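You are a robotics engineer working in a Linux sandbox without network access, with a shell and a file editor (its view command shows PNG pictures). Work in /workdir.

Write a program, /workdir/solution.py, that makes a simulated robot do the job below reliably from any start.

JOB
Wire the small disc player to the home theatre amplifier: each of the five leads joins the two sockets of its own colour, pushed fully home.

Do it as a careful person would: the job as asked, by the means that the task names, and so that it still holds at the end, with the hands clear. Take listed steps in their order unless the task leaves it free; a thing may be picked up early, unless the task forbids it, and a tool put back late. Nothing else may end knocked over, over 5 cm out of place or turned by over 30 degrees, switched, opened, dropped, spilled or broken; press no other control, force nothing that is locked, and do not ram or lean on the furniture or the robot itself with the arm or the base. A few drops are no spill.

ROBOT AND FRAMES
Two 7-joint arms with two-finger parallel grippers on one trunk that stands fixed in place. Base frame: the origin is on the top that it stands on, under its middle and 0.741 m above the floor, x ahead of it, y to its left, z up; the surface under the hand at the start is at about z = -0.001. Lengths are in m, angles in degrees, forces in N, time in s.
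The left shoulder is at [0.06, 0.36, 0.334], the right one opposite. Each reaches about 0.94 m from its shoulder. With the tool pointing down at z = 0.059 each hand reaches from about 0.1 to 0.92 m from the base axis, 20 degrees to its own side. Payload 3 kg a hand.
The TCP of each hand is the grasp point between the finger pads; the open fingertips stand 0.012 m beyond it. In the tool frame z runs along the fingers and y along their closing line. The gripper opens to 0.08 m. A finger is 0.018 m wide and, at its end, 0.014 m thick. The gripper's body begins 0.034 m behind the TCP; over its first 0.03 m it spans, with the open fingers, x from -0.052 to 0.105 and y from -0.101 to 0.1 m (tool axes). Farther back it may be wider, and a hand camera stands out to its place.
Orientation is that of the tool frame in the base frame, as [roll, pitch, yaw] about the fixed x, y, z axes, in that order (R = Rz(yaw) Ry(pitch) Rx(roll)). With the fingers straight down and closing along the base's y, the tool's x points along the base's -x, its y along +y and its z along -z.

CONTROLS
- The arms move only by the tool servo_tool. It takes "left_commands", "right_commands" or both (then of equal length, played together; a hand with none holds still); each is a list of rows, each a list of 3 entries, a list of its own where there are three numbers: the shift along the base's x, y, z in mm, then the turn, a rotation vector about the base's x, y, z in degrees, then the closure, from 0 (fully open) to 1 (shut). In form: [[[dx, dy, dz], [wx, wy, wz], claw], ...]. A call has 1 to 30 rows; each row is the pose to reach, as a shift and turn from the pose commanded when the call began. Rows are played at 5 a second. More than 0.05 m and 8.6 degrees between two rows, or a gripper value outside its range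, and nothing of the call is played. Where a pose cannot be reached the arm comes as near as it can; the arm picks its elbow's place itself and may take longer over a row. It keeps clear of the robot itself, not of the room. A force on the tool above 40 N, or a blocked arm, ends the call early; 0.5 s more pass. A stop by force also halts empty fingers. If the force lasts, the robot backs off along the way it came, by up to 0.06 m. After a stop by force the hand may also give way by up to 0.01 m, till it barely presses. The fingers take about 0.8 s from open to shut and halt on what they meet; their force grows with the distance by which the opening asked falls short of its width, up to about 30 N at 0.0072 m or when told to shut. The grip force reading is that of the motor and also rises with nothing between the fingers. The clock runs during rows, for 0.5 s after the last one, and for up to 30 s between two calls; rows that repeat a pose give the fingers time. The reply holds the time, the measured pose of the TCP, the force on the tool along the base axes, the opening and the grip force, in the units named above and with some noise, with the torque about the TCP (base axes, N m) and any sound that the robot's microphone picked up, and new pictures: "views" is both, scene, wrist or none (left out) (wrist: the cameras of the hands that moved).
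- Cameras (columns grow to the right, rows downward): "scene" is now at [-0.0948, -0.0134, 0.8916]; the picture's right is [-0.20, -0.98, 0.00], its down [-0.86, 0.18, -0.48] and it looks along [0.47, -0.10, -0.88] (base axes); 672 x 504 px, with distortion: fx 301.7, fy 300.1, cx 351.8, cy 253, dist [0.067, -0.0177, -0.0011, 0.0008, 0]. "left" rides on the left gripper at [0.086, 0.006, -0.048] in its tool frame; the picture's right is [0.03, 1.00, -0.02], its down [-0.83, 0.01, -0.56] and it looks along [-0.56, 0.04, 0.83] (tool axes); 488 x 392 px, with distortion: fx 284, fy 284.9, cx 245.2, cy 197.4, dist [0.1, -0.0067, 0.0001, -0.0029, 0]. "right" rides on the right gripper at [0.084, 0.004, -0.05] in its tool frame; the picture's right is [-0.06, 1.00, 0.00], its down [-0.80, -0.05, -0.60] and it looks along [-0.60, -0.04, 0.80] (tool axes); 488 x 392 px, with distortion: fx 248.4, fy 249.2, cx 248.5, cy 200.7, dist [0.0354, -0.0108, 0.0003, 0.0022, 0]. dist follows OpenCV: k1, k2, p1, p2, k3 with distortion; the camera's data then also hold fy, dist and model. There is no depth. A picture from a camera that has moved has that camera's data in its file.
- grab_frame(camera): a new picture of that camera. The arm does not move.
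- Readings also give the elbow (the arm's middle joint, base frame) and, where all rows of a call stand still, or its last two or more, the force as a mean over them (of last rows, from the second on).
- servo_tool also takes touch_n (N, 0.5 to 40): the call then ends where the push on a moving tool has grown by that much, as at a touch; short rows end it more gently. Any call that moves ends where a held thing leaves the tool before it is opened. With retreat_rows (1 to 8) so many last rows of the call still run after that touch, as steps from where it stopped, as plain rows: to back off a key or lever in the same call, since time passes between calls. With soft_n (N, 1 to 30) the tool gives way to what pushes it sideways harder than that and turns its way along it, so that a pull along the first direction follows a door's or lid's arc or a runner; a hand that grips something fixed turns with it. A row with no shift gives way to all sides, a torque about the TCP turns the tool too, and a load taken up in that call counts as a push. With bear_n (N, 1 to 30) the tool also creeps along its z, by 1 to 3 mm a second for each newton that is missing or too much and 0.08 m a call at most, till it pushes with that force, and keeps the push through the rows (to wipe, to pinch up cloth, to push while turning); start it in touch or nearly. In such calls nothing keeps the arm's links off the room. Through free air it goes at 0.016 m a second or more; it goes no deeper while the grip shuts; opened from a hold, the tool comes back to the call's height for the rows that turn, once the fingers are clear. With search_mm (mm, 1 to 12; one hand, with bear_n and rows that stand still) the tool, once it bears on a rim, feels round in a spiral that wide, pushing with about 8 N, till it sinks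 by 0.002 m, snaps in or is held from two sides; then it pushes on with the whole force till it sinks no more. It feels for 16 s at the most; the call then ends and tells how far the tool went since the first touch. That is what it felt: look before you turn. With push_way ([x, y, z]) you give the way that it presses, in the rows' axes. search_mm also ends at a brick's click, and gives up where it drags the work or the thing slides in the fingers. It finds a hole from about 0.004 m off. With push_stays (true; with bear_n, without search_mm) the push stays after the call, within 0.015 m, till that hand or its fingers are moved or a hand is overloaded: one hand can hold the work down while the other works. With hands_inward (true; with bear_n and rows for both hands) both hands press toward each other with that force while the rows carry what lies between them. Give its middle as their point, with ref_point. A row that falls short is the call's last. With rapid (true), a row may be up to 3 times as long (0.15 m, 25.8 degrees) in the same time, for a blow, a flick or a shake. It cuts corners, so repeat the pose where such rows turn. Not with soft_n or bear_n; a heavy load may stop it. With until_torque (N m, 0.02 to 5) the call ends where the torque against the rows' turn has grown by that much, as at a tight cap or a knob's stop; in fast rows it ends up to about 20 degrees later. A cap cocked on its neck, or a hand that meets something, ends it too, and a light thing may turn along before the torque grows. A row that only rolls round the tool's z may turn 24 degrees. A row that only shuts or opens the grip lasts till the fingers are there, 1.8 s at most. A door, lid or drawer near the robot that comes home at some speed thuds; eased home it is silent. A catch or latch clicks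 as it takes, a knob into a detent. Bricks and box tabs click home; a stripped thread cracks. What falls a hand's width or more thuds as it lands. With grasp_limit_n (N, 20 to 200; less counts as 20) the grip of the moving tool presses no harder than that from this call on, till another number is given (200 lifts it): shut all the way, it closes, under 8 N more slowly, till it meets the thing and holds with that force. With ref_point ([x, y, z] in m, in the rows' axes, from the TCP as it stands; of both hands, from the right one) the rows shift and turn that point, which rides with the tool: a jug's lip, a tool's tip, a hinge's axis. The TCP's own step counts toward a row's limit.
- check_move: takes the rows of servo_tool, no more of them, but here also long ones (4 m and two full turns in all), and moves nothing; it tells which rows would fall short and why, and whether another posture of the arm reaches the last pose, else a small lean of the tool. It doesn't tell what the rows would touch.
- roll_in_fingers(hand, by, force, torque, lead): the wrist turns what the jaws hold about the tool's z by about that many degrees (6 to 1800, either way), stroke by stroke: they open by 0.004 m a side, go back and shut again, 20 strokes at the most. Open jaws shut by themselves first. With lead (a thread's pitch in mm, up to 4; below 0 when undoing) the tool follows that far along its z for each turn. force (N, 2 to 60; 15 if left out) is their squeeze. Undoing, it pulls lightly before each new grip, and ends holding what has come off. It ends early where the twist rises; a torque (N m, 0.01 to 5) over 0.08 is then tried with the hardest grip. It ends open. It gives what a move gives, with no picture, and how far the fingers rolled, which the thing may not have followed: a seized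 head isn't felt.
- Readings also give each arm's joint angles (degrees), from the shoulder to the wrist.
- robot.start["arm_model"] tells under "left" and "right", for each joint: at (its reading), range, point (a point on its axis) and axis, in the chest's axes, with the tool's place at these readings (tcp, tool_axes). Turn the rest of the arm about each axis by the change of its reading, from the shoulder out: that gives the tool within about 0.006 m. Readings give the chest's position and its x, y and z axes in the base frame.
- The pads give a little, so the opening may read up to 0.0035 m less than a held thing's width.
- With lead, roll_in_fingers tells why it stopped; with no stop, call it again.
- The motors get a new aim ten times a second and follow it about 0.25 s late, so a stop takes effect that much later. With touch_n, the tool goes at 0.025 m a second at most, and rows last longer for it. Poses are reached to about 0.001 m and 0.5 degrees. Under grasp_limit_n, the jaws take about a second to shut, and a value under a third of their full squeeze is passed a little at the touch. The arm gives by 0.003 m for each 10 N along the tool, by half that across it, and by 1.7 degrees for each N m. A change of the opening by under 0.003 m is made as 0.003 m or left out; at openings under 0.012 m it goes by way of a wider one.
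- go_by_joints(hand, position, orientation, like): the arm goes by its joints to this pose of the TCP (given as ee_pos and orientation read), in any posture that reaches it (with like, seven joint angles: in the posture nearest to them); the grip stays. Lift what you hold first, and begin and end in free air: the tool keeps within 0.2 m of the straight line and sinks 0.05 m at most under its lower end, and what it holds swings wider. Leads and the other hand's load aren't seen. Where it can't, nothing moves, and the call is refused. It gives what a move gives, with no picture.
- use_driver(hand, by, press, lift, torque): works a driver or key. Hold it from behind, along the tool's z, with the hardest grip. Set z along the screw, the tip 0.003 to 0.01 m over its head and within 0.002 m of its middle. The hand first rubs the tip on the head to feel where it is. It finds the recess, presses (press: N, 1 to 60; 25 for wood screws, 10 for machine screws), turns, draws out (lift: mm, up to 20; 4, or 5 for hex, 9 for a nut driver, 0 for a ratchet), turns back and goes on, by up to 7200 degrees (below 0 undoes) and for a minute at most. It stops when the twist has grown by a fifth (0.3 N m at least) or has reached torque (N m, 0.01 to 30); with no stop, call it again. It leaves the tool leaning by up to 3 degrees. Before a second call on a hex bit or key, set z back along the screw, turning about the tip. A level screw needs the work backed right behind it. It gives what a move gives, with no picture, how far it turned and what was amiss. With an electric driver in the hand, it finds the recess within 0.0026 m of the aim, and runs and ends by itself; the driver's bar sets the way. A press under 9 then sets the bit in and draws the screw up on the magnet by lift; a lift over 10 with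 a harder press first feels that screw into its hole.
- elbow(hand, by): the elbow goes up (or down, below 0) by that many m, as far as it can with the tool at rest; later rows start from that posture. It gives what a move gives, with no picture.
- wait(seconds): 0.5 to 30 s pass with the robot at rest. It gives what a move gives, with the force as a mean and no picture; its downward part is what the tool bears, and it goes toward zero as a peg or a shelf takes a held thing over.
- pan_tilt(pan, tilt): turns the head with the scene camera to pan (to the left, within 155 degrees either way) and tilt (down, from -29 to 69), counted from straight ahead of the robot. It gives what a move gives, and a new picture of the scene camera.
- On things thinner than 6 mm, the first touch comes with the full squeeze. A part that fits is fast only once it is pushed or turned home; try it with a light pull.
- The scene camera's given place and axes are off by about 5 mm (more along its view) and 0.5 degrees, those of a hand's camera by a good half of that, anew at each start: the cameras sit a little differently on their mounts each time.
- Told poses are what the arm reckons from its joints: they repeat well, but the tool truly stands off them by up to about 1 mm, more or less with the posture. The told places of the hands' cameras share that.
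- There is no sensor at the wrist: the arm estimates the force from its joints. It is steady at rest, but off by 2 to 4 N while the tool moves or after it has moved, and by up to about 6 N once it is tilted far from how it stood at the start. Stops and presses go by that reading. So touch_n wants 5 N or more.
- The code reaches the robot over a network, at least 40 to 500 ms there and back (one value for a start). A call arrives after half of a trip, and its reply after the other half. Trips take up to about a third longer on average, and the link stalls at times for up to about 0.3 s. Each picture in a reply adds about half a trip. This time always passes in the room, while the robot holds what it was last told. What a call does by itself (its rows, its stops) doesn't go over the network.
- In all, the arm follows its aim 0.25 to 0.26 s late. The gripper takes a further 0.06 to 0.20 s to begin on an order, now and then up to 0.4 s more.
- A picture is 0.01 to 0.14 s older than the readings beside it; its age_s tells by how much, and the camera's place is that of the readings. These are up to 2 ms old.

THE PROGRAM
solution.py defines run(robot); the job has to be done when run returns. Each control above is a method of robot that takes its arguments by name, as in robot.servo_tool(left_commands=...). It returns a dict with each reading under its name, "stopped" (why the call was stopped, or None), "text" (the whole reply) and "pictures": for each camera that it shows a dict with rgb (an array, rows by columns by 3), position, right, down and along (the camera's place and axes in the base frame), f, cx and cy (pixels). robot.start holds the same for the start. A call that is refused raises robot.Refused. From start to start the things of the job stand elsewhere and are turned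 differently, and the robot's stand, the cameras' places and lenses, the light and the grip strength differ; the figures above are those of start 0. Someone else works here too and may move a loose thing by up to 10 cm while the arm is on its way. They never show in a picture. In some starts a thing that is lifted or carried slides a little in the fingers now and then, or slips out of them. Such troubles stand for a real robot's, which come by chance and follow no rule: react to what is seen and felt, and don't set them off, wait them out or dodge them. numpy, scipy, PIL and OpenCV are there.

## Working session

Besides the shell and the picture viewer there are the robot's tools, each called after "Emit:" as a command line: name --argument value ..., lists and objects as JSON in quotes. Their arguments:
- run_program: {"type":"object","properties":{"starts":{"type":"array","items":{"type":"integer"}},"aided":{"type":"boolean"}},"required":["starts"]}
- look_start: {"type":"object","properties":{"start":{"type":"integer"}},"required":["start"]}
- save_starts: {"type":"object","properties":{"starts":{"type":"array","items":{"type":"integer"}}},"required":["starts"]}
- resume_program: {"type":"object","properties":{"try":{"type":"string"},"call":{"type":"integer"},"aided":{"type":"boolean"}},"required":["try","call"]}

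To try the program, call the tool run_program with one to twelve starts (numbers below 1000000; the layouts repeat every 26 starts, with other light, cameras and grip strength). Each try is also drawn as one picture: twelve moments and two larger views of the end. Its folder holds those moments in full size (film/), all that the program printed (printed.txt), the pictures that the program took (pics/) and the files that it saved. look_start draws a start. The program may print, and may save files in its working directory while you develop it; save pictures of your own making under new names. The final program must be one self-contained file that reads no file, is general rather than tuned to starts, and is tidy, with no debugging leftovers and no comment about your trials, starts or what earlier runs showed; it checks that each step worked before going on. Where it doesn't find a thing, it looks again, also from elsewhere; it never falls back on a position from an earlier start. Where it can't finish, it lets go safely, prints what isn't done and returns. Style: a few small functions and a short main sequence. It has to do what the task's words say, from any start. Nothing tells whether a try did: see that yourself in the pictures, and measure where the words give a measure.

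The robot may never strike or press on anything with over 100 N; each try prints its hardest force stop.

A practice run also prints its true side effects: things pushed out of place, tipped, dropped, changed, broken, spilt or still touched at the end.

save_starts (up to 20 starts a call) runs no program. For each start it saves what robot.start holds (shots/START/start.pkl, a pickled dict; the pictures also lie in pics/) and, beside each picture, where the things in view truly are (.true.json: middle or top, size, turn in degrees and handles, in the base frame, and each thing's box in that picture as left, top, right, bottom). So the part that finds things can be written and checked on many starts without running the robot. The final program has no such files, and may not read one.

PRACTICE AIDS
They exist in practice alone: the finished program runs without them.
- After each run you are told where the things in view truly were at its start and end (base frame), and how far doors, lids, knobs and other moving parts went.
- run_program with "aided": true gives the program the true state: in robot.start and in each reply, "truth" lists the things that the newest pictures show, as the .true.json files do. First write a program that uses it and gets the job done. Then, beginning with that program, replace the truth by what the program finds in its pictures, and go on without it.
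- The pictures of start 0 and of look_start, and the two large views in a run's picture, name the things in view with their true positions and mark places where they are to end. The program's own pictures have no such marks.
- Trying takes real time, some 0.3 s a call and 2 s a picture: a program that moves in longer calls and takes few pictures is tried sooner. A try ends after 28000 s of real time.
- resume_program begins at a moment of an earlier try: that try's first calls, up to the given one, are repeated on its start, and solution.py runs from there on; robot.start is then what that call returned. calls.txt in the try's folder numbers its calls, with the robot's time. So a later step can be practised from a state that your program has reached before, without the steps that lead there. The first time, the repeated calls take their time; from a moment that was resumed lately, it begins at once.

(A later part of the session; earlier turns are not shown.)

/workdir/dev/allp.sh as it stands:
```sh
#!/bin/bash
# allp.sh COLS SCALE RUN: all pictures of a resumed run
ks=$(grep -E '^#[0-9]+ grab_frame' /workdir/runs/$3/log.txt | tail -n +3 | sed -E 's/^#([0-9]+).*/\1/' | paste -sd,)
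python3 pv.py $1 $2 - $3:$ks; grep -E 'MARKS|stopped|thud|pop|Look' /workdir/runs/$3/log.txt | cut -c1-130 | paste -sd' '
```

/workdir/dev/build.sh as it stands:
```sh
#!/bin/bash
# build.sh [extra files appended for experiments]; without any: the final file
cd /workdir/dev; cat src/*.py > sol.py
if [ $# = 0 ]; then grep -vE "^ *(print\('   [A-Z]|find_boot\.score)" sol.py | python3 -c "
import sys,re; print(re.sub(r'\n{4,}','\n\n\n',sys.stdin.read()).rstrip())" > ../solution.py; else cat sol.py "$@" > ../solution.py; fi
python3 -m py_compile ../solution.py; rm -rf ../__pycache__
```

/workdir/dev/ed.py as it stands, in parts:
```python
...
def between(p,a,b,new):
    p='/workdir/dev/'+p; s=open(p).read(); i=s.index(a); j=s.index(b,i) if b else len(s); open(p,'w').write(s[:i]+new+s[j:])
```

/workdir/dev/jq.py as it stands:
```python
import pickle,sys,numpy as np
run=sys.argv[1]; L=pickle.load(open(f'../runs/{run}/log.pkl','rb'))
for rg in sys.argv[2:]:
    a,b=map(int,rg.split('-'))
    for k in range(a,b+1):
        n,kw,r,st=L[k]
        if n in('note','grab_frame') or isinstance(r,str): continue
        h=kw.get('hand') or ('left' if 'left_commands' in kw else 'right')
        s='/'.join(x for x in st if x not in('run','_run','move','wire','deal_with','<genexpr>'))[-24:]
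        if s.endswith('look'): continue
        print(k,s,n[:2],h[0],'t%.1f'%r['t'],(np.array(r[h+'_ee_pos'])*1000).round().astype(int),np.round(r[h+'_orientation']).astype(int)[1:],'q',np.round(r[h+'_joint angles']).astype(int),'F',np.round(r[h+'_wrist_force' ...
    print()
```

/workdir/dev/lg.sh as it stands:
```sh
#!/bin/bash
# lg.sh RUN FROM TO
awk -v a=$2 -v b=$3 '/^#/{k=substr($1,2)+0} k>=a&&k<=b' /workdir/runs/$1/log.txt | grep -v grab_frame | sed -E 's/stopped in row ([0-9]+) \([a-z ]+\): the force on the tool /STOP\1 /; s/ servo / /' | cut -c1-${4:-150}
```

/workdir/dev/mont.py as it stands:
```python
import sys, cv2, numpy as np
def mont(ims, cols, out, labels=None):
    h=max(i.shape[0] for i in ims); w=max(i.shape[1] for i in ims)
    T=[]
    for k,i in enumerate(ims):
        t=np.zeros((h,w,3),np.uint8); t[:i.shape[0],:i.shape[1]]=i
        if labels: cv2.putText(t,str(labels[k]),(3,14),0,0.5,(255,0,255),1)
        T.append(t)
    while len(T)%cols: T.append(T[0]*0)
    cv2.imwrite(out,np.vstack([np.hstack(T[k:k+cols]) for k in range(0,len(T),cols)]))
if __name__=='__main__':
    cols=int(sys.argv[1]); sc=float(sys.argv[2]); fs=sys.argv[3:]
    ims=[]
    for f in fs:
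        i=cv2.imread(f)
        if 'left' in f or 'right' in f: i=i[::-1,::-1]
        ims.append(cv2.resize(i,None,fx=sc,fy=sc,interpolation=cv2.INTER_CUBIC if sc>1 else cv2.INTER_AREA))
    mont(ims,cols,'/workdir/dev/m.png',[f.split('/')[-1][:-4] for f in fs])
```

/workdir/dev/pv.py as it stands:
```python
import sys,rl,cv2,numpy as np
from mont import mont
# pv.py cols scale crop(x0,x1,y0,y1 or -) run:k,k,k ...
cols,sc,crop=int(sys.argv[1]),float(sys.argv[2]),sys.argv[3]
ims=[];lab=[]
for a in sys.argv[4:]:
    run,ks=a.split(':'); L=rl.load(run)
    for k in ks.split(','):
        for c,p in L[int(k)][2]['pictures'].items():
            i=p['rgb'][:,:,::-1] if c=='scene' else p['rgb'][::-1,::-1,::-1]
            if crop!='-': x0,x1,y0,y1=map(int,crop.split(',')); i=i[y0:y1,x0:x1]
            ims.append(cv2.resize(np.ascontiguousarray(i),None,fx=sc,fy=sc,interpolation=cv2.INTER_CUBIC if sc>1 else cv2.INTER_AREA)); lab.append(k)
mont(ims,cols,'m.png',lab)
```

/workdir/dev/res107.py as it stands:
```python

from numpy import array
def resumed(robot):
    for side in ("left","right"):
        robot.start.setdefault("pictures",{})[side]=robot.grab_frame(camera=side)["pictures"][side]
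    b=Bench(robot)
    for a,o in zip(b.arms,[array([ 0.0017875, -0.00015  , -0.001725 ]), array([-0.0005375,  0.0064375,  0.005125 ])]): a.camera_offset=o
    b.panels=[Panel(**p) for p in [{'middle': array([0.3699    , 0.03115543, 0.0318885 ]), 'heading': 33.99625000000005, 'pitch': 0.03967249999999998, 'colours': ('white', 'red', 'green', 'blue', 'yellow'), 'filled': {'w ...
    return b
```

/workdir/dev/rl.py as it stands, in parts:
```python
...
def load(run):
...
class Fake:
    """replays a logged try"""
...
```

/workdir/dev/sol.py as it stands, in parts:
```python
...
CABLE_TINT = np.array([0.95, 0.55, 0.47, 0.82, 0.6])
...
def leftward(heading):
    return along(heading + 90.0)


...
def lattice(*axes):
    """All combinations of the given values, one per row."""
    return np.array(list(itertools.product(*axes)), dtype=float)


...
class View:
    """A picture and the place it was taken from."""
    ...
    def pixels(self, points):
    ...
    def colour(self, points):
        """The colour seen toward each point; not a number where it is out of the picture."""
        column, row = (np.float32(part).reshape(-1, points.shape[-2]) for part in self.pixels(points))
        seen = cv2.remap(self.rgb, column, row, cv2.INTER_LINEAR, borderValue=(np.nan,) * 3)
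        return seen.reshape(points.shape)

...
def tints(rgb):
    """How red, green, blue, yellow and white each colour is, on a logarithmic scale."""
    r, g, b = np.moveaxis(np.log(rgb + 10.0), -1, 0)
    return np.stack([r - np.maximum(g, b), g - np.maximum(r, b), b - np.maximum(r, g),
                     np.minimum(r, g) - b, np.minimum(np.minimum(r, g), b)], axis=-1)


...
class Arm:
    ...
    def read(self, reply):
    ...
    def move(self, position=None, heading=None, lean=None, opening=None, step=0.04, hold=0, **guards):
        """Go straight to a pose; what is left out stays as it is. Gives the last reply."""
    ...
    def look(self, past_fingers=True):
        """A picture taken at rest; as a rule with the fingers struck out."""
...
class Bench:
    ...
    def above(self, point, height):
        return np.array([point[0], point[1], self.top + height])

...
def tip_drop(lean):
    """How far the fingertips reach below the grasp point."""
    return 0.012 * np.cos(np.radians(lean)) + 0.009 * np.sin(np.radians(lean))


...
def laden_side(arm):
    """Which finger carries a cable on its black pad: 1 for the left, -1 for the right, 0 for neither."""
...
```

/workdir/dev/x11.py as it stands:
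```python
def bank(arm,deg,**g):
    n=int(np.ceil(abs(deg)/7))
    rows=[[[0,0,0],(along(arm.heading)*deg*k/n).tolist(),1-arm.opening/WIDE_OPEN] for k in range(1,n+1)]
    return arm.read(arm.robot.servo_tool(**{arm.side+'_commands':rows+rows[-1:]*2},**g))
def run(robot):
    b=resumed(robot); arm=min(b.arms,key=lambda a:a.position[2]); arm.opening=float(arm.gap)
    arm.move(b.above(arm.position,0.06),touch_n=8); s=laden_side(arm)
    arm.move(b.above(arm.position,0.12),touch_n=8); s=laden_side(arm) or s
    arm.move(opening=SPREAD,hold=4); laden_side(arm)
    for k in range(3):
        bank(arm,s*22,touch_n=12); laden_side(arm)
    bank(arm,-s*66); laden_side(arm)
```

View /workdir/dev/m.png

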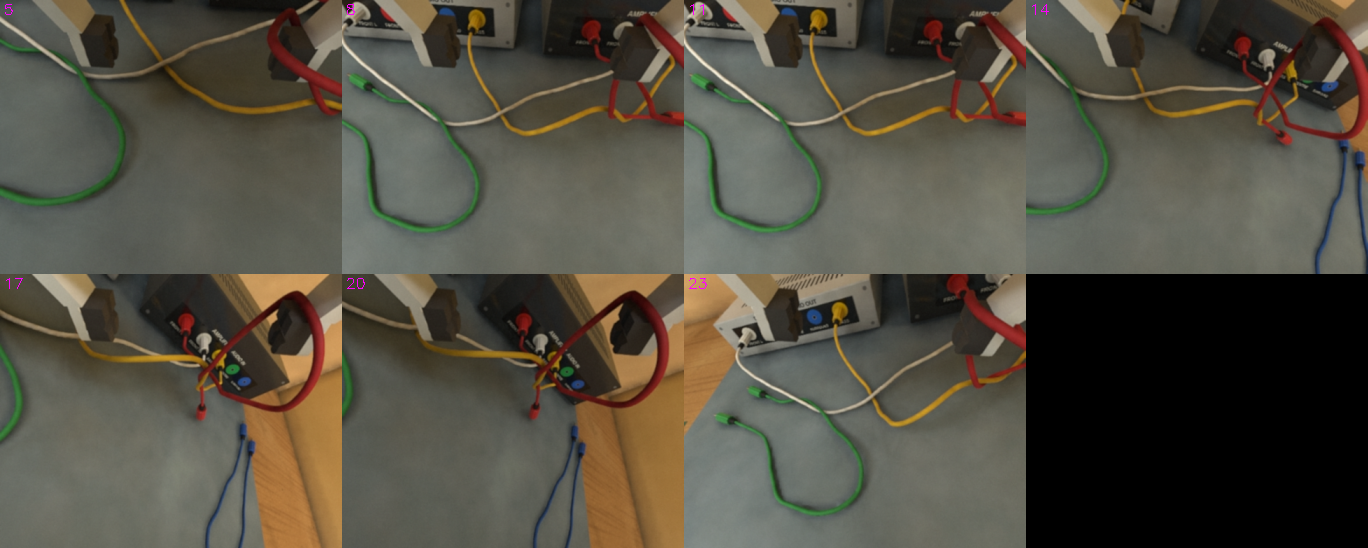

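```bash
cd /workdir/dev; ./lg.sh 038_start107 0 30; python3 jq.py 038_start107 12-21 | cut -c1-200; python3 pv.py 2 1.3 - 038_start107:5,8,14,23
```

```text
#0  start r t904.4 p[0.5804, -0.2584, 0.5839] o[-179.5, 75.0, -168.4] F[-0.7, 1.3, 1.9] g0.0798  
#3  l t907.4 p[0.3018, -0.2027, 0.0507] o[180.0, 0.1, -145.2] F[-1.1, 1.4, 0.4] g0.0757  
#4 laden_side/look l t908.3 p[0.302, -0.2027, 0.0506] o[180.0, 0.1, -145.2] F[-1.1, 1.5, 0.4] g0.0757  
   MARKS [ 0. 23.]
#6  l t911.7 p[0.3016, -0.203, 0.1121] o[-180.0, 0.1, -145.1] F[-0.3, 1.8, -1.3] g0.0757  
#7 laden_side/look l t912.6 p[0.3016, -0.203, 0.1118] o[-180.0, 0.1, -145.2] F[-0.3, 1.8, -1.2] g0.0757  
   MARKS [0. 0.]
#9  l t914.5 p[0.3016, -0.203, 0.1118] o[-180.0, 0.1, -145.2] F[-0.3, 1.8, -1.2] g0.0757  
#10 laden_side/look l t915.4 p[0.3016, -0.203, 0.1118] o[-180.0, 0.1, -145.2] F[-0.3, 1.8, -1.2] g0.0757  
   MARKS [0. 0.]
#12 bank l t917.6 p[0.3018, -0.2035, 0.112] o[-157.9, 0.3, -145.1] F[-1.2, 1.4, -0.3] g0.0757  
#13 laden_side/look l t918.5 p[0.3016, -0.2034, 0.1117] o[-157.9, 0.4, -145.1] F[-1.5, 1.1, -0.4] g0.0757  
   MARKS [0. 0.]
#15 bank l t920.7 p[0.3022, -0.2031, 0.1118] o[-136.1, 0.3, -145.3] F[-2.1, 4.4, 0.8] g0.0757  
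#16 laden_side/look l t921.6 p[0.3021, -0.2031, 0.1118] o[-136.1, 0.3, -145.3] F[-2.1, 4.4, 0.8] g0.0757  
   MARKS [ 0. 10.]
#18 bank l t923.1 p[0.3016, -0.2048, 0.1127] o[-132.6, 0.1, -144.6] F[-0.6, 3.8, 1.0] g0.0757  
#19 laden_side/look l t924.0 p[0.3018, -0.2048, 0.1127] o[-132.6, 0.1, -144.6] F[-0.7, 3.9, 1.0] g0.0757  
   MARKS [ 0. 11.]
#21 bank l t927.4 p[0.3021, -0.2047, 0.1127] o[161.7, 0.3, -145.3] F[-3.1, 0.5, -1.2] g0.0757  
#22 laden_side/look l t928.3 p[0.3019, -0.2048, 0.1127] o[161.8, 0.3, -145.3] F[-3.1, 0.5, -1.2] g0.0757  
   MARKS [ 0. 26.]
12 bank se l t917.6 [ 302 -204  112] [   0 -145] q [ 92  29 -21 127  24   6  86] F [-1  1  0] g76  
15 bank se l t920.7 [ 302 -203  112] [   0 -145] q [ 79  33  -5 133  23 -30  86] F [-2  4  1] g76  
18 bank se l t923.1 [ 302 -205  113] [   0 -145] q [102  40 -34 134  -1 -33 119] F [-1  4  1] g76  
21 bank se l t927.4 [ 302 -205  113] [   0 -145] q [72 37 -7 96  8 66 96] F [-3  0 -1] g76  
```

View /workdir/dev/m.png

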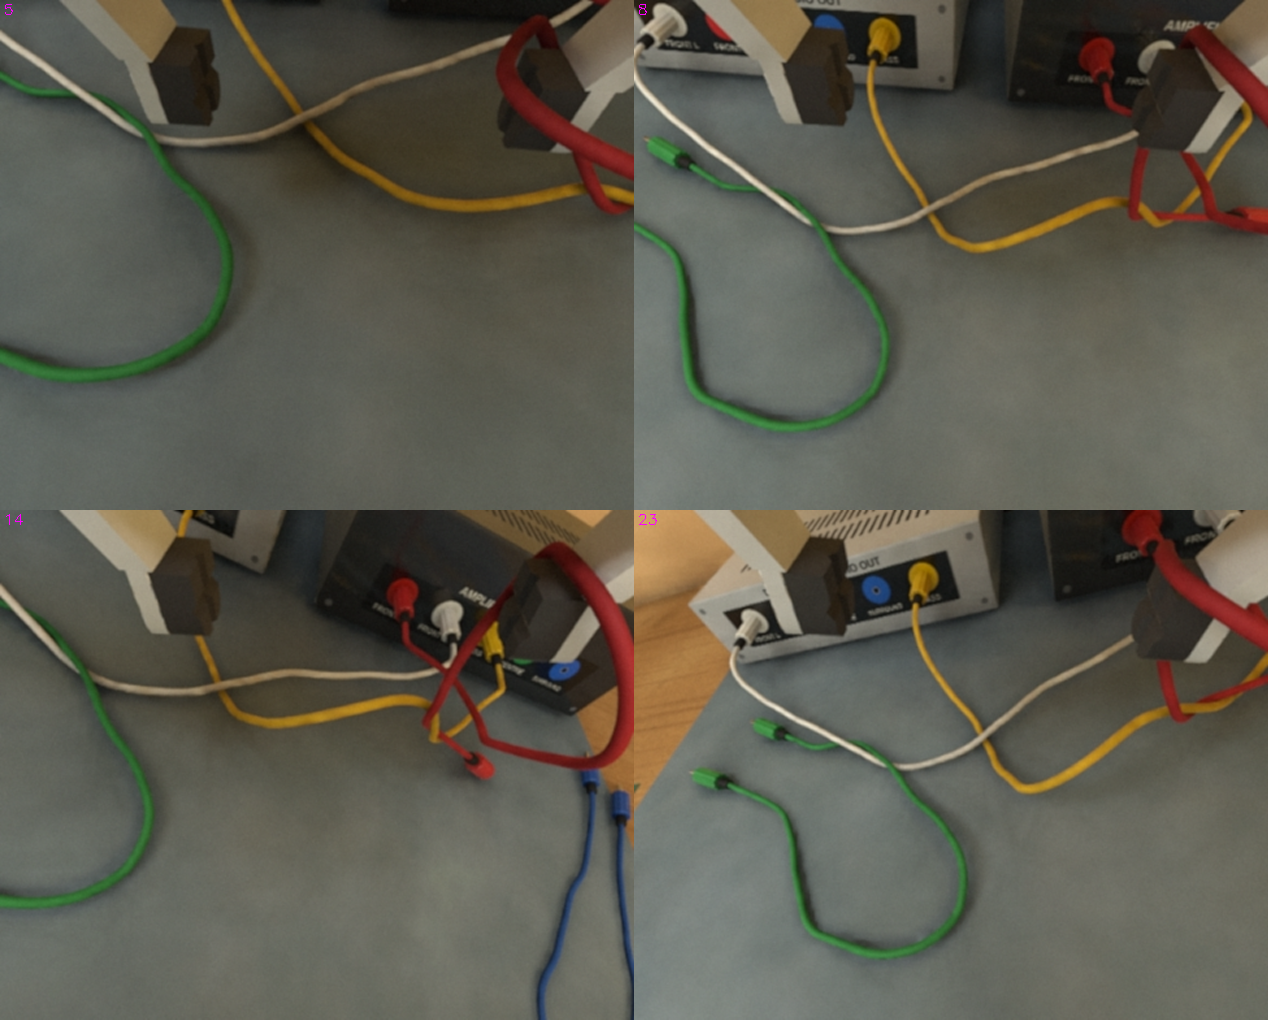

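Emit:
resume_program --try "035_start117" --call 561

```text
start 117: the program crashed; ended at 898 s after 12 calls; force stops 0; side effects: none; picture: runs/039_start117/film.png
truly, at the start (base frame, m): green signal lead middle [0.214, 0.159, -0.004]; green signal plug middle [0.302, 0.26, -0.001], turned 139.0 degrees; green signal plug middle [0.333, 0.191, -0.001], turned 154.0 degrees; white signal lead middle [0.266, 0.097, -0.004]; white signal plug middle [0.374, 0.158, -0.001], turned 106.0 degrees; white signal plug middle [0.409, 0.084, -0.001], turned 85.0 degrees; yellow signal lead middle [0.3, -0.046, -0.004]; yellow signal plug middle [0.384, 0.001, 0.0], turned 83.0 degrees; yellow signal plug middle [0.425, 0.025, -0.001], turned 140.0 degrees; red signal lead middle [0.337, -0.146, -0.003]; red signal plug middle [0.461, -0.066, -0.001], turned 114.0 degrees; red signal plug middle [0.458, -0.152, -0.001], turned 113.0 degrees; blue signal lead middle [0.322, -0.229, -0.003]; blue signal plug middle [0.456, -0.216, -0.001], turned 133.0 degrees; blue signal plug middle [0.418, -0.223, 0.0], turned 119.0 degrees; small disc player middle [0.535, 0.174, 0.028], turned -78.0 degrees
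truly, at the end (base frame, m): green signal lead middle [0.21, 0.167, -0.004]; green signal plug middle [0.303, 0.264, -0.001], turned 123.0 degrees; green signal plug middle [0.333, 0.191, -0.001], turned 154.0 degrees; white signal lead middle [0.371, 0.046, 0.013]; white signal plug middle [0.428, 0.228, 0.034], turned 102.0 degrees; white signal plug middle [0.49, -0.103, 0.034], turned 102.0 degrees; yellow signal lead middle [0.381, -0.054, 0.012]; yellow signal plug middle [0.458, 0.076, 0.034], turned -78.0 degrees; red signal lead middle [0.376, 0.023, 0.025]; red signal plug middle [0.436, 0.19, 0.034], turned 101.0 degrees; red signal plug middle [0.482, -0.065, 0.034], turned 101.0 degrees; blue signal lead middle [0.331, -0.102, 0.003]; blue signal plug middle [0.444, -0.171, -0.001], turned 57.0 degrees; blue signal plug middle [0.322, -0.242, -0.001], turned 33.0 degrees; home theatre amplifier middle [0.599, -0.119, 0.042], turned -78.0 degrees; small disc player middle [0.545, 0.173, 0.028], turned -78.0 degrees

Traceback (most recent call last):
  File "solution.py", line 1277, in run
    try: _run(_Spy(robot))
         ~~~~^^^^^^^^^^^^^
  File "solution.py", line 1226, in run
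    bank(arm,s*22,touch_n=12); laden_side(arm)
    ~~~~^^^^^^^^^^^^^^^^^^^^^
  File "solution.py", line 1219, in bank
    return arm.read(arm.robot.servo_tool(**{arm.side+'_commands':rows+rows[-1:]*2},**g))
                    ~~~~~~~~~~~~~~~~~~~~^^^^^^^^^^^^^^^^^^^^^^^^^^^^^^^^^^^^^^^^^^^^^^^
  File "solution.py", line 1268, in g
    try: r=f(**kw)
           ~^^^^^^
Refused: the rows must be a list of 1 to 30 entries
```

```bash
cd /workdir/dev; ./allp.sh 3 0.9 039_start117; cp m.png m0.png; python3 pv.py 3 0.9 - 035_start117:568,578,584; python3 -c "
import cv2,numpy as np
cv2.imwrite('m.png',np.vstack([cv2.imread('m0.png'),cv2.imread('m.png')]))"
```

```text
   MARKS [0. 0.]    MARKS [0. 0.]    MARKS [0. 0.]
```

View /workdir/dev/m.png

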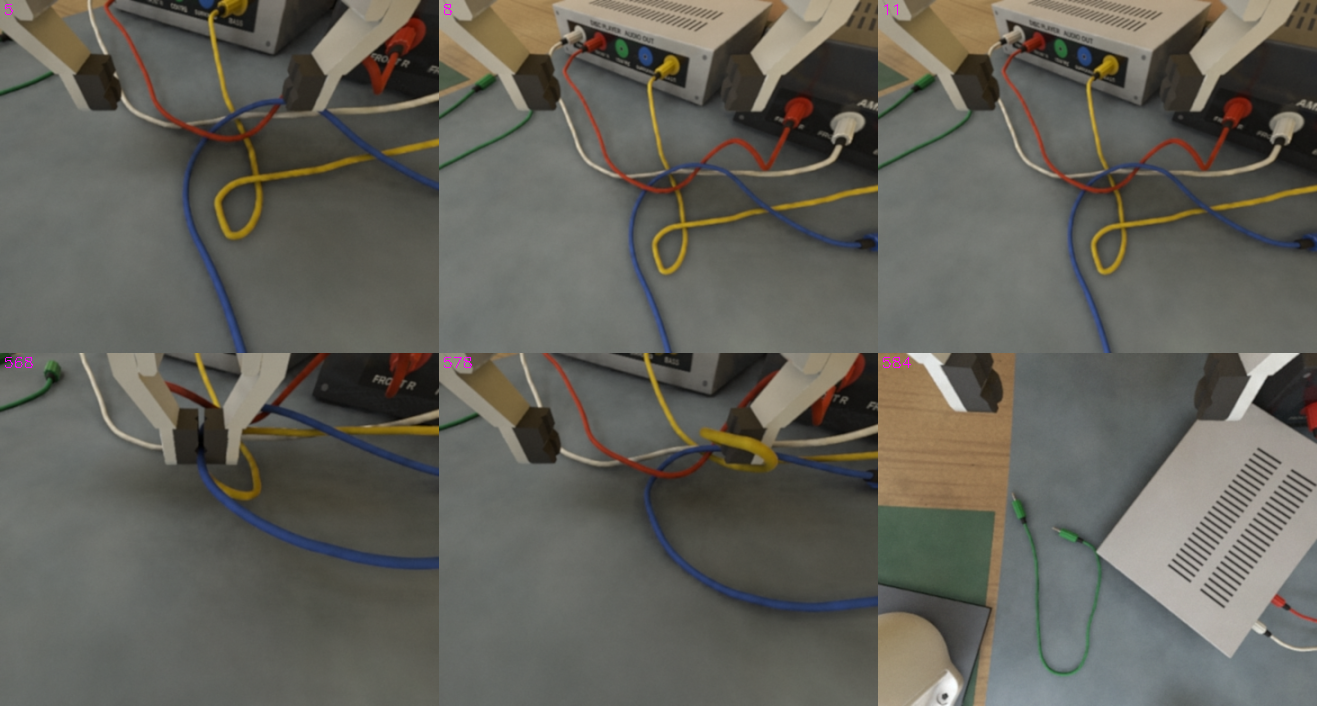

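```bash
cd /workdir/dev; python3 - <<'E'
s=open('x11.py').read()
s=s[:s.index('def run')]+'''def run(robot):
    b=resumed(robot); arm=min(b.arms,key=lambda a:a.position[2]); arm.opening=float(arm.gap)
    arm.move(b.above(arm.position,0.06),touch_n=8); s=laden_side(arm)
    arm.move(b.above(arm.position,0.12),touch_n=8); s=laden_side(arm) or s
    bank(arm,s*28,touch_n=12); laden_side(arm)
    for h in (0.16,0.2,0.24):
        arm.move(b.above(arm.position,h),touch_n=6); laden_side(arm)
    bank(arm,s*35,touch_n=12); laden_side(arm)
    bank(arm,-s*60); laden_side(arm)
'''
open('x11.py','w').write(s)
E
./build.sh res107.py x11.py dbg2.py dbg.py
```

```text
(no output)
```

Emit:
resume_program --try "035_start107" --call 556

```text
start 107: the program ran to its end; ended at 933 s after 26 calls; force stops 0; side effects: set red lead is still touched; picture: runs/040_start107/film.png
truly, at the start (base frame, m): green signal lead middle [0.204, -0.106, -0.003]; green signal plug middle [0.209, 0.017, -0.002], turned 177.0 degrees; green signal plug middle [0.255, 0.016, -0.002], turned 149.0 degrees; white signal lead middle [0.231, -0.128, -0.003]; white signal plug middle [0.321, -0.026, -0.002], turned 124.0 degrees; white signal plug middle [0.35, -0.076, -0.002], turned 121.0 degrees; yellow signal lead middle [0.319, -0.268, -0.004]; yellow signal plug middle [0.364, -0.143, -0.002], turned 148.0 degrees; yellow signal plug middle [0.414, -0.174, -0.002], turned 148.0 degrees; red signal lead middle [0.347, -0.286, 0.0]; red signal plug middle [0.487, -0.208, -0.002], turned 105.0 degrees; red signal plug middle [0.454, -0.332, -0.002], turned 104.0 degrees; blue signal lead middle [0.425, -0.396, -0.005]; blue signal plug middle [0.555, -0.36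, -0.002], turned 108.0 degrees; blue signal plug middle [0.549, -0.394, -0.002], turned 99.0 degrees; home theatre amplifier middle [0.612, -0.167, 0.041], turned -54.0 degrees
truly, at the end (base frame, m): green signal lead middle [0.255, -0.109, -0.002]; green signal plug middle [0.209, 0.016, -0.002], turned -164.0 degrees; green signal plug middle [0.266, 0.012, -0.002], turned -169.0 degrees; white signal lead middle [0.343, -0.106, 0.015]; white signal plug middle [0.317, 0.089, 0.033], turned 125.0 degrees; white signal plug middle [0.503, -0.215, 0.033], turned 130.0 degrees; yellow signal lead middle [0.383, -0.199, 0.043]; yellow signal plug middle [0.406, -0.041, 0.033], turned 125.0 degrees; yellow signal plug middle [0.528, -0.245, 0.034], turned 130.0 degrees; red signal lead middle [0.371, -0.241, 0.117]; red signal plug middle [0.411, -0.275, 0.027], turned 51.0 degrees; red signal plug middle [0.477, -0.186, 0.034], turned 130.0 degrees; blue signal lead middle [0.425, -0.396, -0.005]; home theatre amplifier middle [0.608, -0.177, 0.041], turned -49.0 degrees; small disc player middle [0.448, 0.083, 0.027], turned -56.0 degrees
```

```bash
cd /workdir/dev; ./allp.sh 4 0.7 040_start107
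```

```text
   MARKS [ 0. 22.]    MARKS [0. 0.]    MARKS [0. 3.]    MARKS [0. 8.] #15  servo l t922.0 p[0.3037, -0.2022, 0.1861] o[-152.4, 0.2, -144.6] F[1.7, 2.4, -1.7] g0.0754  stopped in row 2 (left hand): the    MARKS [ 0. 10.] #18  servo l t924.6 p[0.3054, -0.2004, 0.1922] o[-153.3, 0.3, -143.8] F[2.5, 2.2, -3.7] g0.0754  stopped in row 1 (left hand): the    MARKS [ 0. 11.]    MARKS [ 0. 12.]    MARKS [0. 0.]
```

View /workdir/dev/m.png

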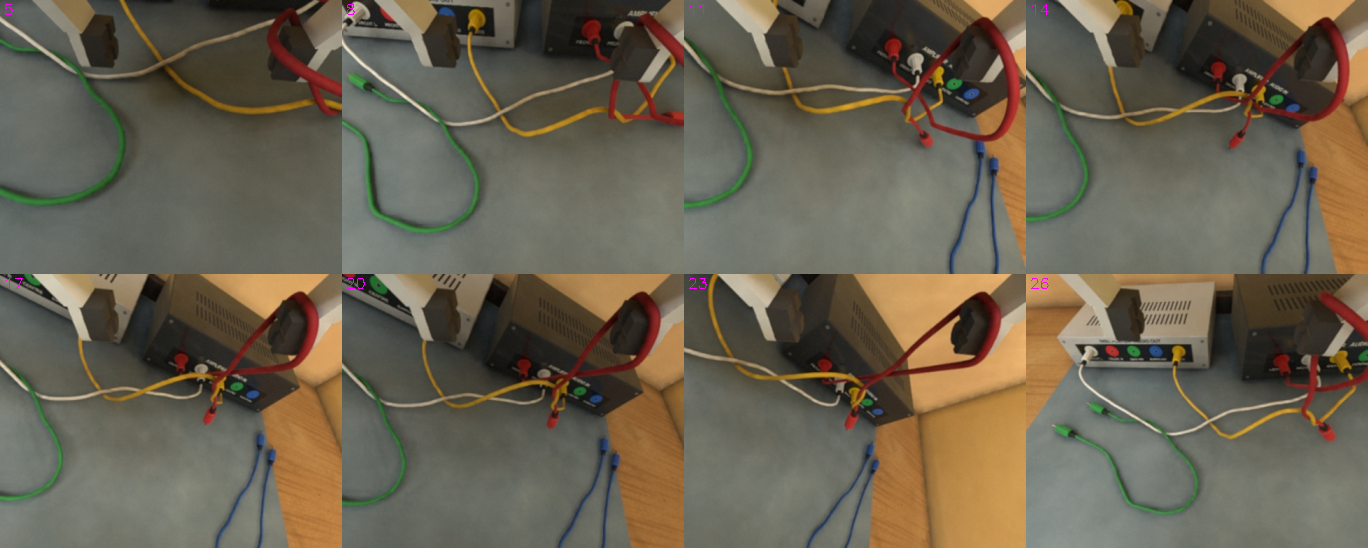

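```bash
cd /workdir/dev; python3 - <<'E'
s=open('x11.py').read()
h=s[:s.index('def run')]+'''def run(robot):
    b=resumed(robot); arm=min(b.arms,key=lambda a:a.position[2]); arm.opening=float(arm.gap)
    arm.move(b.above(arm.position,0.06),touch_n=8); s=laden_side(arm)
'''
open('x11.py','w').write(h+'''    arm.move(b.above(arm.position,0.11),touch_n=8); s=laden_side(arm) or s
    bank(arm,s*60,touch_n=12); laden_side(arm)
    for h in range(4):
        arm.move(arm.position+0.035*s*leftward(arm.heading),touch_n=7); laden_side(arm)
    bank(arm,-s*50); laden_side(arm)
''')
open('x12.py','w').write(h+'''    for h in range(3):
        arm.move(b.above(arm.position, tip_drop(0.0) + 0.005), touch_n=8)
        arm.move(arm.position+0.035*s*leftward(arm.heading),touch_n=8); laden_side(arm)
        arm.move(b.above(arm.position,0.06),touch_n=8); laden_side(arm)
''')
E
./build.sh res107.py x11.py dbg2.py dbg.py; for r in ../runs/03[145]_* ../runs/032_*; do grep -hE 'LADEN' $r/log.txt | awk '{printf "%s",($2==0?"0 ":"L")}'; done | tr ' ' '\n' | sort | uniq -c
```

```text
    174 0
      3 L0
      1 LL0
      5 LLL0
      3 LLLL0
```

Emit:
resume_program --try "035_start107" --call 556

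```text
start 107: the program ran to its end; ended at 933 s after 26 calls; force stops 0; side effects: none; picture: runs/041_start107/film.png
truly, at the start (base frame, m): green signal lead middle [0.204, -0.106, -0.003]; green signal plug middle [0.209, 0.017, -0.002], turned 177.0 degrees; green signal plug middle [0.255, 0.016, -0.002], turned 149.0 degrees; white signal lead middle [0.231, -0.128, -0.003]; white signal plug middle [0.321, -0.026, -0.002], turned 124.0 degrees; white signal plug middle [0.35, -0.076, -0.002], turned 121.0 degrees; yellow signal lead middle [0.319, -0.268, -0.004]; yellow signal plug middle [0.364, -0.143, -0.002], turned 148.0 degrees; yellow signal plug middle [0.414, -0.174, -0.002], turned 148.0 degrees; red signal lead middle [0.347, -0.286, 0.0]; red signal plug middle [0.487, -0.208, -0.002], turned 105.0 degrees; red signal plug middle [0.454, -0.332, -0.002], turned 104.0 degrees; blue signal lead middle [0.425, -0.396, -0.005]; blue signal plug middle [0.555, -0.36, -0.002], turned 108.0 degrees; blue signal plug middle [0.549, -0.394, -0.002], turned 99.0 degrees; home theatre amplifier middle [0.612, -0.167, 0.041], turned -54.0 degrees
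truly, at the end (base frame, m): green signal lead middle [0.244, -0.109, -0.002]; green signal plug middle [0.209, 0.016, -0.002], turned -165.0 degrees; green signal plug middle [0.263, 0.014, -0.002], turned -173.0 degrees; white signal lead middle [0.337, -0.102, 0.012]; white signal plug middle [0.504, -0.198, 0.033], turned 126.0 degrees; yellow signal lead middle [0.37, -0.194, 0.008]; yellow signal plug middle [0.406, -0.041, 0.033], turned 125.0 degrees; yellow signal plug middle [0.527, -0.229, 0.033], turned 126.0 degrees; red signal lead middle [0.358, -0.24, 0.01]; red signal plug middle [0.461, -0.282, -0.002], turned 65.0 degrees; red signal plug middle [0.481, -0.166, 0.033], turned 126.0 degrees; blue signal lead middle [0.425, -0.396, -0.005]; blue signal plug middle [0.555, -0.36, -0.002], turned 108.0 degrees; blue signal plug middle [0.549, -0.394, -0.002], turned 99.0 degrees; home theatre amplifier middle [0.612, -0.167, 0.041], turned -54.0 degrees; small disc player middle [0.448, 0.083, 0.027], turned -56.0 degrees
```

```bash
cd /workdir/dev; ./allp.sh 4 0.7 041_start107; cp m.png m0.png; ./build.sh res107.py x12.py dbg2.py dbg.py
```

```text
   MARKS [ 0. 22.]    MARKS [0. 0.]    MARKS [0. 9.]    MARKS [0. 0.]    MARKS [0. 0.]    MARKS [0. 0.]    MARKS [0. 0.]    MARKS [0. 0.]
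```

Emit:
resume_program --try "035_start107" --call 556

```text
start 107: the program ran to its end; ended at 936 s after 26 calls; force stops 0; side effects: set red lead is still touched; picture: runs/042_start107/film.png
truly, at the start (base frame, m): green signal lead middle [0.204, -0.106, -0.003]; green signal plug middle [0.209, 0.017, -0.002], turned 177.0 degrees; green signal plug middle [0.255, 0.016, -0.002], turned 149.0 degrees; white signal lead middle [0.231, -0.128, -0.003]; white signal plug middle [0.321, -0.026, -0.002], turned 124.0 degrees; white signal plug middle [0.35, -0.076, -0.002], turned 121.0 degrees; yellow signal lead middle [0.319, -0.268, -0.004]; yellow signal plug middle [0.364, -0.143, -0.002], turned 148.0 degrees; yellow signal plug middle [0.414, -0.174, -0.002], turned 148.0 degrees; red signal lead middle [0.347, -0.286, 0.0]; red signal plug middle [0.487, -0.208, -0.002], turned 105.0 degrees; red signal plug middle [0.454, -0.332, -0.002], turned 104.0 degrees; blue signal lead middle [0.425, -0.396, -0.005]; blue signal plug middle [0.555, -0.36, -0.002], turned 108.0 degrees; blue signal plug middle [0.549, -0.394, -0.002], turned 99.0 degrees; home theatre amplifier middle [0.612, -0.167, 0.041], turned -54.0 degrees
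truly, at the end (base frame, m): green signal lead middle [0.249, -0.112, -0.002]; green signal plug middle [0.265, 0.01, -0.002], turned -176.0 degrees; white signal lead middle [0.337, -0.102, 0.012]; yellow signal lead middle [0.403, -0.223, 0.019]; yellow signal plug middle [0.527, -0.229, 0.033], turned 127.0 degrees; red signal lead middle [0.417, -0.296, 0.046]; blue signal lead middle [0.425, -0.396, -0.005]; home theatre amplifier middle [0.612, -0.167, 0.041], turned -54.0 degrees; small disc player middle [0.448, 0.083, 0.027], turned -56.0 degrees
```

```bash
cd /workdir/dev; ./allp.sh 4 0.7 042_start107; python3 -c "
import cv2,numpy as np
cv2.imwrite('m.png',np.vstack([cv2.imread('m0.png'),cv2.imread('m.png')]))"
```

```text
   MARKS [ 0. 23.]    MARKS [ 0. 24.]    MARKS [0. 0.]    MARKS [0. 0.]    MARKS [0. 0.]    MARKS [0. 0.]    MARKS [0. 0.]
```

View /workdir/dev/m.png

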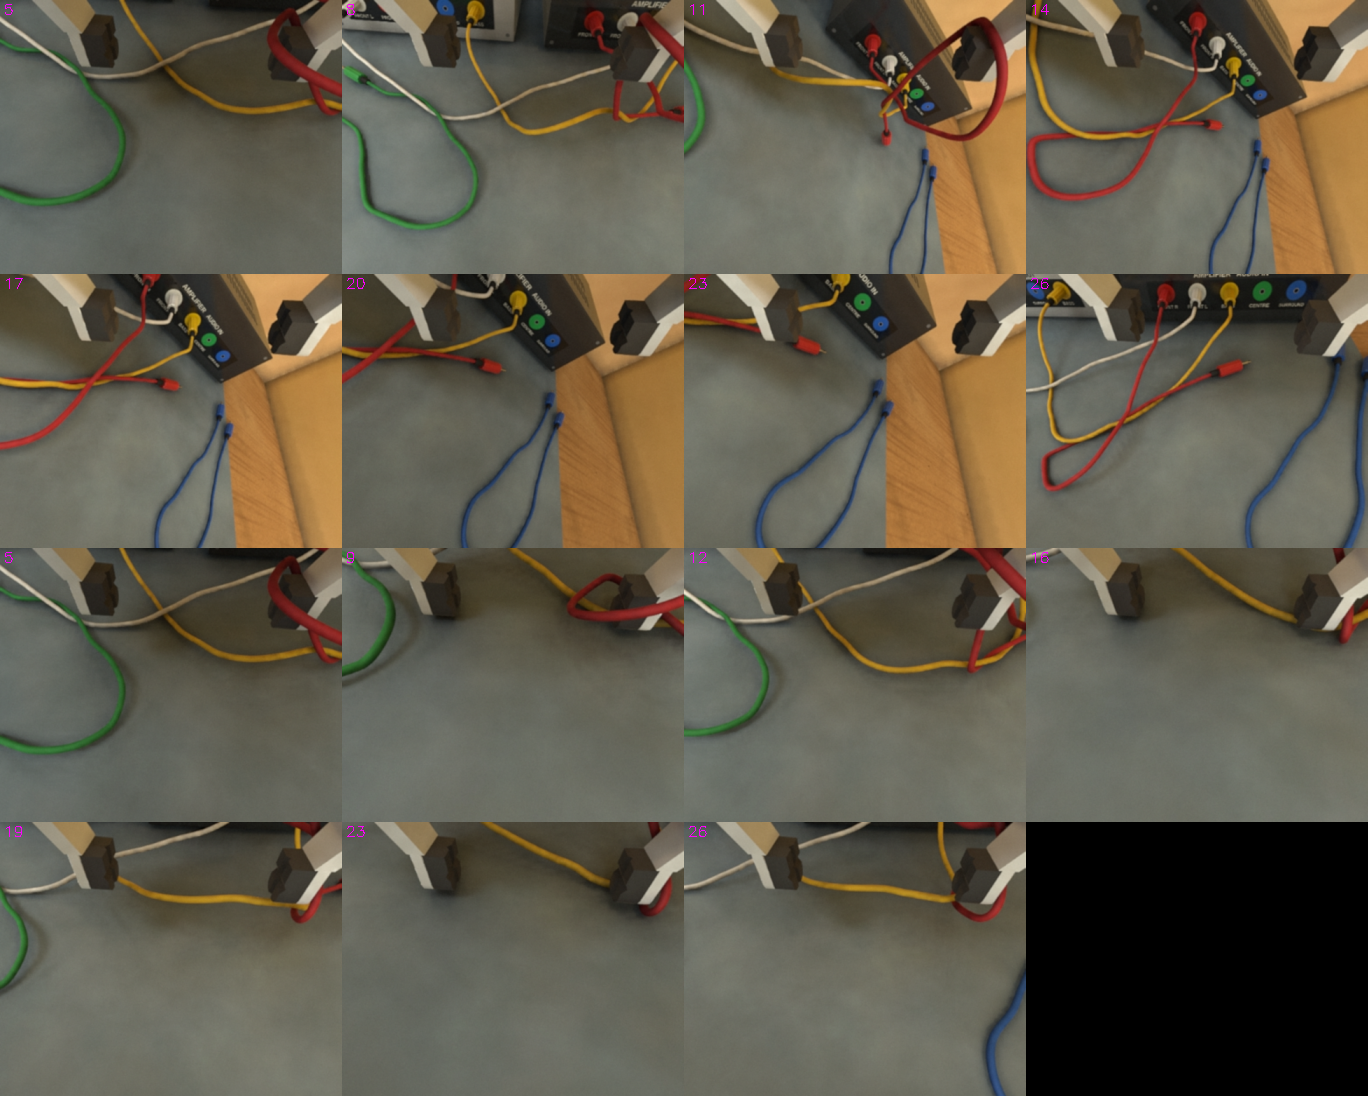

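```bash
cd /workdir/dev; cat t33.py t34.py ed.py rl.py
```

```text
# gather all finger pictures (after release, and surveys) as unrolled finger patches
import rl,numpy as np,glob,os,pickle
from sol import *
out=[]
for f in sorted(glob.glob('../runs/03[45]*/log.pkl')):
    L=rl.load(os.path.dirname(f)); rob=rl.Fake(L); arms={h:Arm(rob,h) for h in('left','right')}
    for k,(n,kw,r,st) in enumerate(L):
        if isinstance(r,str): continue
        if 'left_ee_pos' in r: last=r
        if n=='grab_frame' and ('laden_side' in st):
            h=kw['camera']; arm=arms[h]; arm.read(last)
            out.append(dict(run=f[8:-8],k=k,h=h,pic=r['pictures'][h],pos=arm.position,rot=arm.rotation,gap=float(arm.gap),off=arm.camera_offset,start=L[0][2]['pictures'][h]))
pickle.dump(out,open('fing.pkl','wb')); print(len(out))
import pickle,numpy as np,cv2,warnings
from sol import *
from mont import mont
warnings.simplefilter('ignore')
D=pickle.load(open('fing.pkl','rb')); R=[]
for d in D:
    view=View(d['pic'],d['rot'].apply(d['off'])); across=d['gap']/2+np.linspace(0.001,0.008,8); m=[]
    for xs,zs,gl in (([0.003,0.006,0.009],[-0.0055],3),([0.009],np.linspace(-0.004,0.008,7),2)):
        pts=np.array([lattice(xs,s*across,zs) for s in (1,-1)])
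        rgb=view.colour(d['pos']+pts@d['rot'].as_matrix().T)
        tint=np.maximum(tints(rgb),0)/(CABLE_TINT*(1,1,1,1,gl))
        m.append(np.sum(np.any(tint-np.nanpercentile(tint,25,axis=(0,1))>0.5,axis=-1),axis=1))
    m=np.array(m); t=m.sum(0); s=np.argmax(t)
    c,r=view.pixels(d['pos']+d['rot'].apply([[0.009,(1,-1)[s]*(d['gap']/2+0.005),0]])); 
    p=cv2.getRectSubPix(d['pic']['rgb'],(110,110),(float(c[0]),float(r[0])))[::-1,::-1,::-1].copy()
    R.append((t.max(),p,f"{d['run'][9:]}:{d['k']} {m[0,s]}+{m[1,s]}"))
R.sort(key=lambda r:-r[0]); print([r[2] for r in R[:48]])
mont([r[1] for r in R[:56]],14,'m.png',[r[2] for r in R[:56]])
def sub(p,*pairs):
    p='/workdir/dev/'+p; s=open(p).read()
    for a,b in pairs:
        assert a in s,(p,a); s=s.replace(a,b)
    open(p,'w').write(s)
def between(p,a,b,new):
    p='/workdir/dev/'+p; s=open(p).read(); i=s.index(a); j=s.index(b,i) if b else len(s); open(p,'w').write(s[:i]+new+s[j:])
import pickle,glob,zlib,cv2,numpy as np
def load(run):
    run=run if '/' in run else '/workdir/runs/'+run
    L=pickle.load(open(run+'/log.pkl','rb')); M={}
    for f in glob.glob(run+'/pics/*.png'):
        i=np.ascontiguousarray(cv2.imread(f)[:,:,::-1]); M[zlib.crc32(i.tobytes())]=(i,f)
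    for n,kw,r,st in L:
        if isinstance(r,dict):
            for c,p in r['pictures'].items(): p['rgb'],p['file']=M[p['crc']]
    return L
class Fake:
    """replays a logged try"""
    class Refused(Exception): pass
    def __init__(s,L): s.L=L; s.start=L[0][2]; s.k=0
    def __getattr__(s,name):
        def g(**kw):
            s.k+=1
            if s.k>=len(s.L) or s.L[s.k][0]!=name: raise SystemExit(f'replay diverged at {s.k} {name}')
            r=s.L[s.k][2]
            if isinstance(r,str): raise s.Refused(r)
            return r
        return g
```

```bash
cd /workdir/dev; python3 - <<'E'
s=open('t33.py').read()
s=s.replace("glob.glob('../runs/03[45]*/log.pkl')","glob.glob('../runs/03[4-9]*/log.pkl')+glob.glob('../runs/04*/log.pkl')")
s=s.replace("rob=rl.Fake(L);","rob=rl.Fake(L if L[0][2]['t']==0 else rl.load(os.path.dirname(sorted(glob.glob('../runs/0*_'+f.split('_')[1]))[0])));")
s=s.replace(",start=L[0][2]['pictures'][h]","")
open('t33.py','w').write(s)
E
python3 t33.py; cat > t35.py <<'E'
import pickle,numpy as np,cv2,warnings
from sol import *
from mont import mont
D=pickle.load(open('fing.pkl','rb')); ims=[]
for d in D:
    if (d['run'],d['k']) not in (('036_start113',13),('038_start107',8),('042_start107',19),('037_start113',8)): continue
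    view=View(d['pic'],d['rot'].apply(d['off'])); im=cv2.resize(d['pic']['rgb'][:,:,::-1],None,fx=2,fy=2)
    for s in(1,-1):
        for x in (-0.009,0,0.009):
            for y,z in np.linspace((0.009,-0.0055),(0.019,-0.0255),5):
                c,r=view.pixels(d['pos']+d['rot'].apply([[x,s*(d['gap']/2+y),z]])); cv2.circle(im,(int(2*c[0]),int(2*r[0])),2,(255,0,255),-1)
    ims.append(im[::-1,::-1][:260].copy())
mont(ims,1,'m.png')
E
python3 t35.py
```

```text
260
```

View /workdir/dev/m.png

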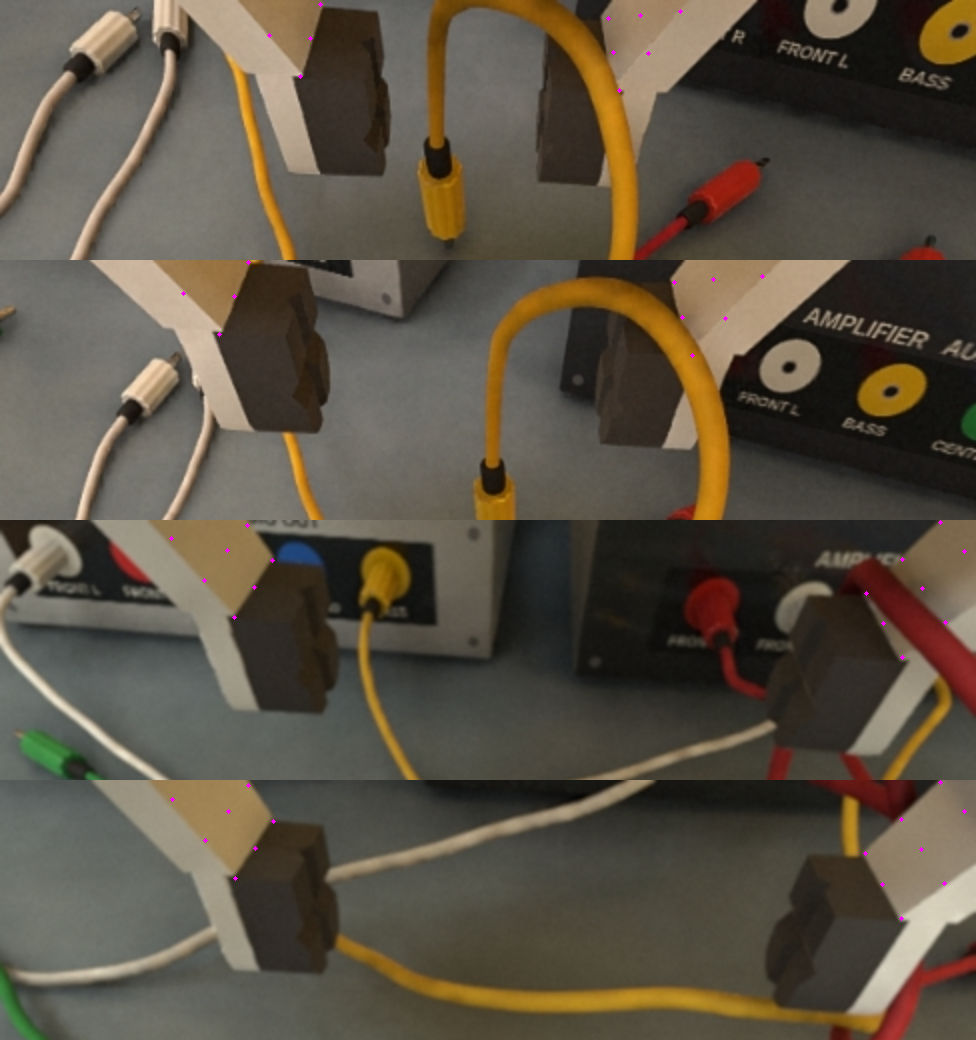

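```bash
cd /workdir/dev; cp -r src src_035; python3 - <<'E'
from ed import *
between('src/g_handle.py','def laden_side','def pick_up','''def laden_side(arm):
    """Which finger carries a cable on or above its black pad: 1 for the left, -1 for the right, 0 for neither."""
    view, across, marks = arm.look(past_fingers=False), np.linspace(0.001, 0.008, 8), np.zeros(2)
    pad_top = lattice([0.003, 0.006, 0.009], across, [-0.0055])
    pad_side = lattice([0.009], across, np.linspace(-0.004, 0.008, 7))
    shank = np.vstack([np.linspace((x, 0.0105, -0.0065), (x, 0.015, -0.0155), 9) for x in (-0.002, 0.003, 0.008)])
    for face, leeway in ((pad_top, (1, 1, 1, 1, 3)), (pad_side, (1, 1, 1, 1, 2)), (shank, (1, 1, 1.5, 2.2, np.inf))):
        points = (face + (0, arm.gap / 2, 0)) * [[(1, 1, 1)], [(1, -1, 1)]]
        rgb = view.colour(arm.position + points @ arm.rotation.as_matrix().T)
        if not np.isnan(rgb).all():
            tint = np.maximum(tints(rgb), 0) / (CABLE_TINT * leeway)
            marks += np.sum(np.any(tint - np.nanpercentile(tint, 25, axis=(0, 1)) > 0.5, axis=-1), axis=1)
    print('   MARKS', marks)
    return np.sign(marks[0] - marks[1]) * (marks.max() >= 6)


''')
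E
./build.sh dbg2.py dbg.py; cat > t34.py <<'E'
import pickle,numpy as np,cv2,warnings,types,io,contextlib,sys
from sol import *
from mont import mont
D=pickle.load(open('fing.pkl','rb')); R=[]
for d in D:
    view=View(d['pic'],d['rot'].apply(d['off']))
    arm=types.SimpleNamespace(look=lambda **k:view,gap=d['gap'],position=d['pos'],rotation=d['rot'])
    o=io.StringIO()
    with contextlib.redirect_stdout(o): laden_side(arm)
    t=np.array([float(x) for x in o.getvalue().split('[')[1].split(']')[0].split()]); s=np.argmax(t)
    c,r=view.pixels(d['pos']+d['rot'].apply([[0.009,(1,-1)[s]*(d['gap']/2+0.007),-0.004]])); 
    p=cv2.getRectSubPix(d['pic']['rgb'],(110,110),(float(c[0]),float(r[0])))[::-1,::-1,::-1].copy()
    R.append((t.max(),p,f"{d['run'][1:3]}.{d['run'][9:]}:{d['k']} {t.max():.0f}"))
R.sort(key=lambda r:-r[0]); R=[r for r in R if 0<r[0]<int(sys.argv[1])]; print([r[2] for r in R])
mont([r[1] for r in R[:65]],13,'m.png',[r[2].split()[1] for r in R[:65]])
E
python3 t34.py 22
```

```text
['34.104:129 21', '35.107:763 21', '35.107:1055 19', '37.113:5 18', '35.113:224 17', '35.113:230 17', '37.113:8 17', '35.113:236 16', '37.113:14 16', '35.107:1533 15', '37.113:11 15', '35.113:107 14', '36.113:10 14', '40.107:23 14', '34.104:135 13', '34.104:141 13', '34.104:706 13', '40.107:20 13', '35.113:154 12', '35.117:343 12', '40.107:17 12', '38.107:20 11', '42.107:12 11', '34.39:491 10', '35.113:485 10', '38.107:17 10', '40.107:14 10', '41.107:11 10', '35.107:836 9', '35.107:842 9', '35.111:807 9', '34.104:263 8', '34.104:912 8', '35.113:242 8', '38.107:8 8', '38.107:11 8', '40.107:8 8', '41.107:8 8', '35.107:1225 7', '35.107:1230 7', '40.107:26 7', '35.107:830 6', '35.107:1213 6', '35.107:1219 6', '40.107:11 6', '34.56:2034 5', '35.111:472 5', '38.107:14 5', '34.39:1196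 4', '34.45:629 4', '34.67:506 3', '34.67:593 3', '34.67:961 3', '35.107:795 3', '35.117:470 3', '34.39:722 2', '34.45:525 2', '34.67:1005 2', '35.108:432 2', '35.117:758 2', '34.45:519 1', '34.94:815 1', '35.107:824 1', '35.107:1261 1', '35.107:1290 1', '35.107:1296 1', '35.107:1302 1', '35.107:1308 1', '35.107:1539 1', '35.107:1545 1']
```

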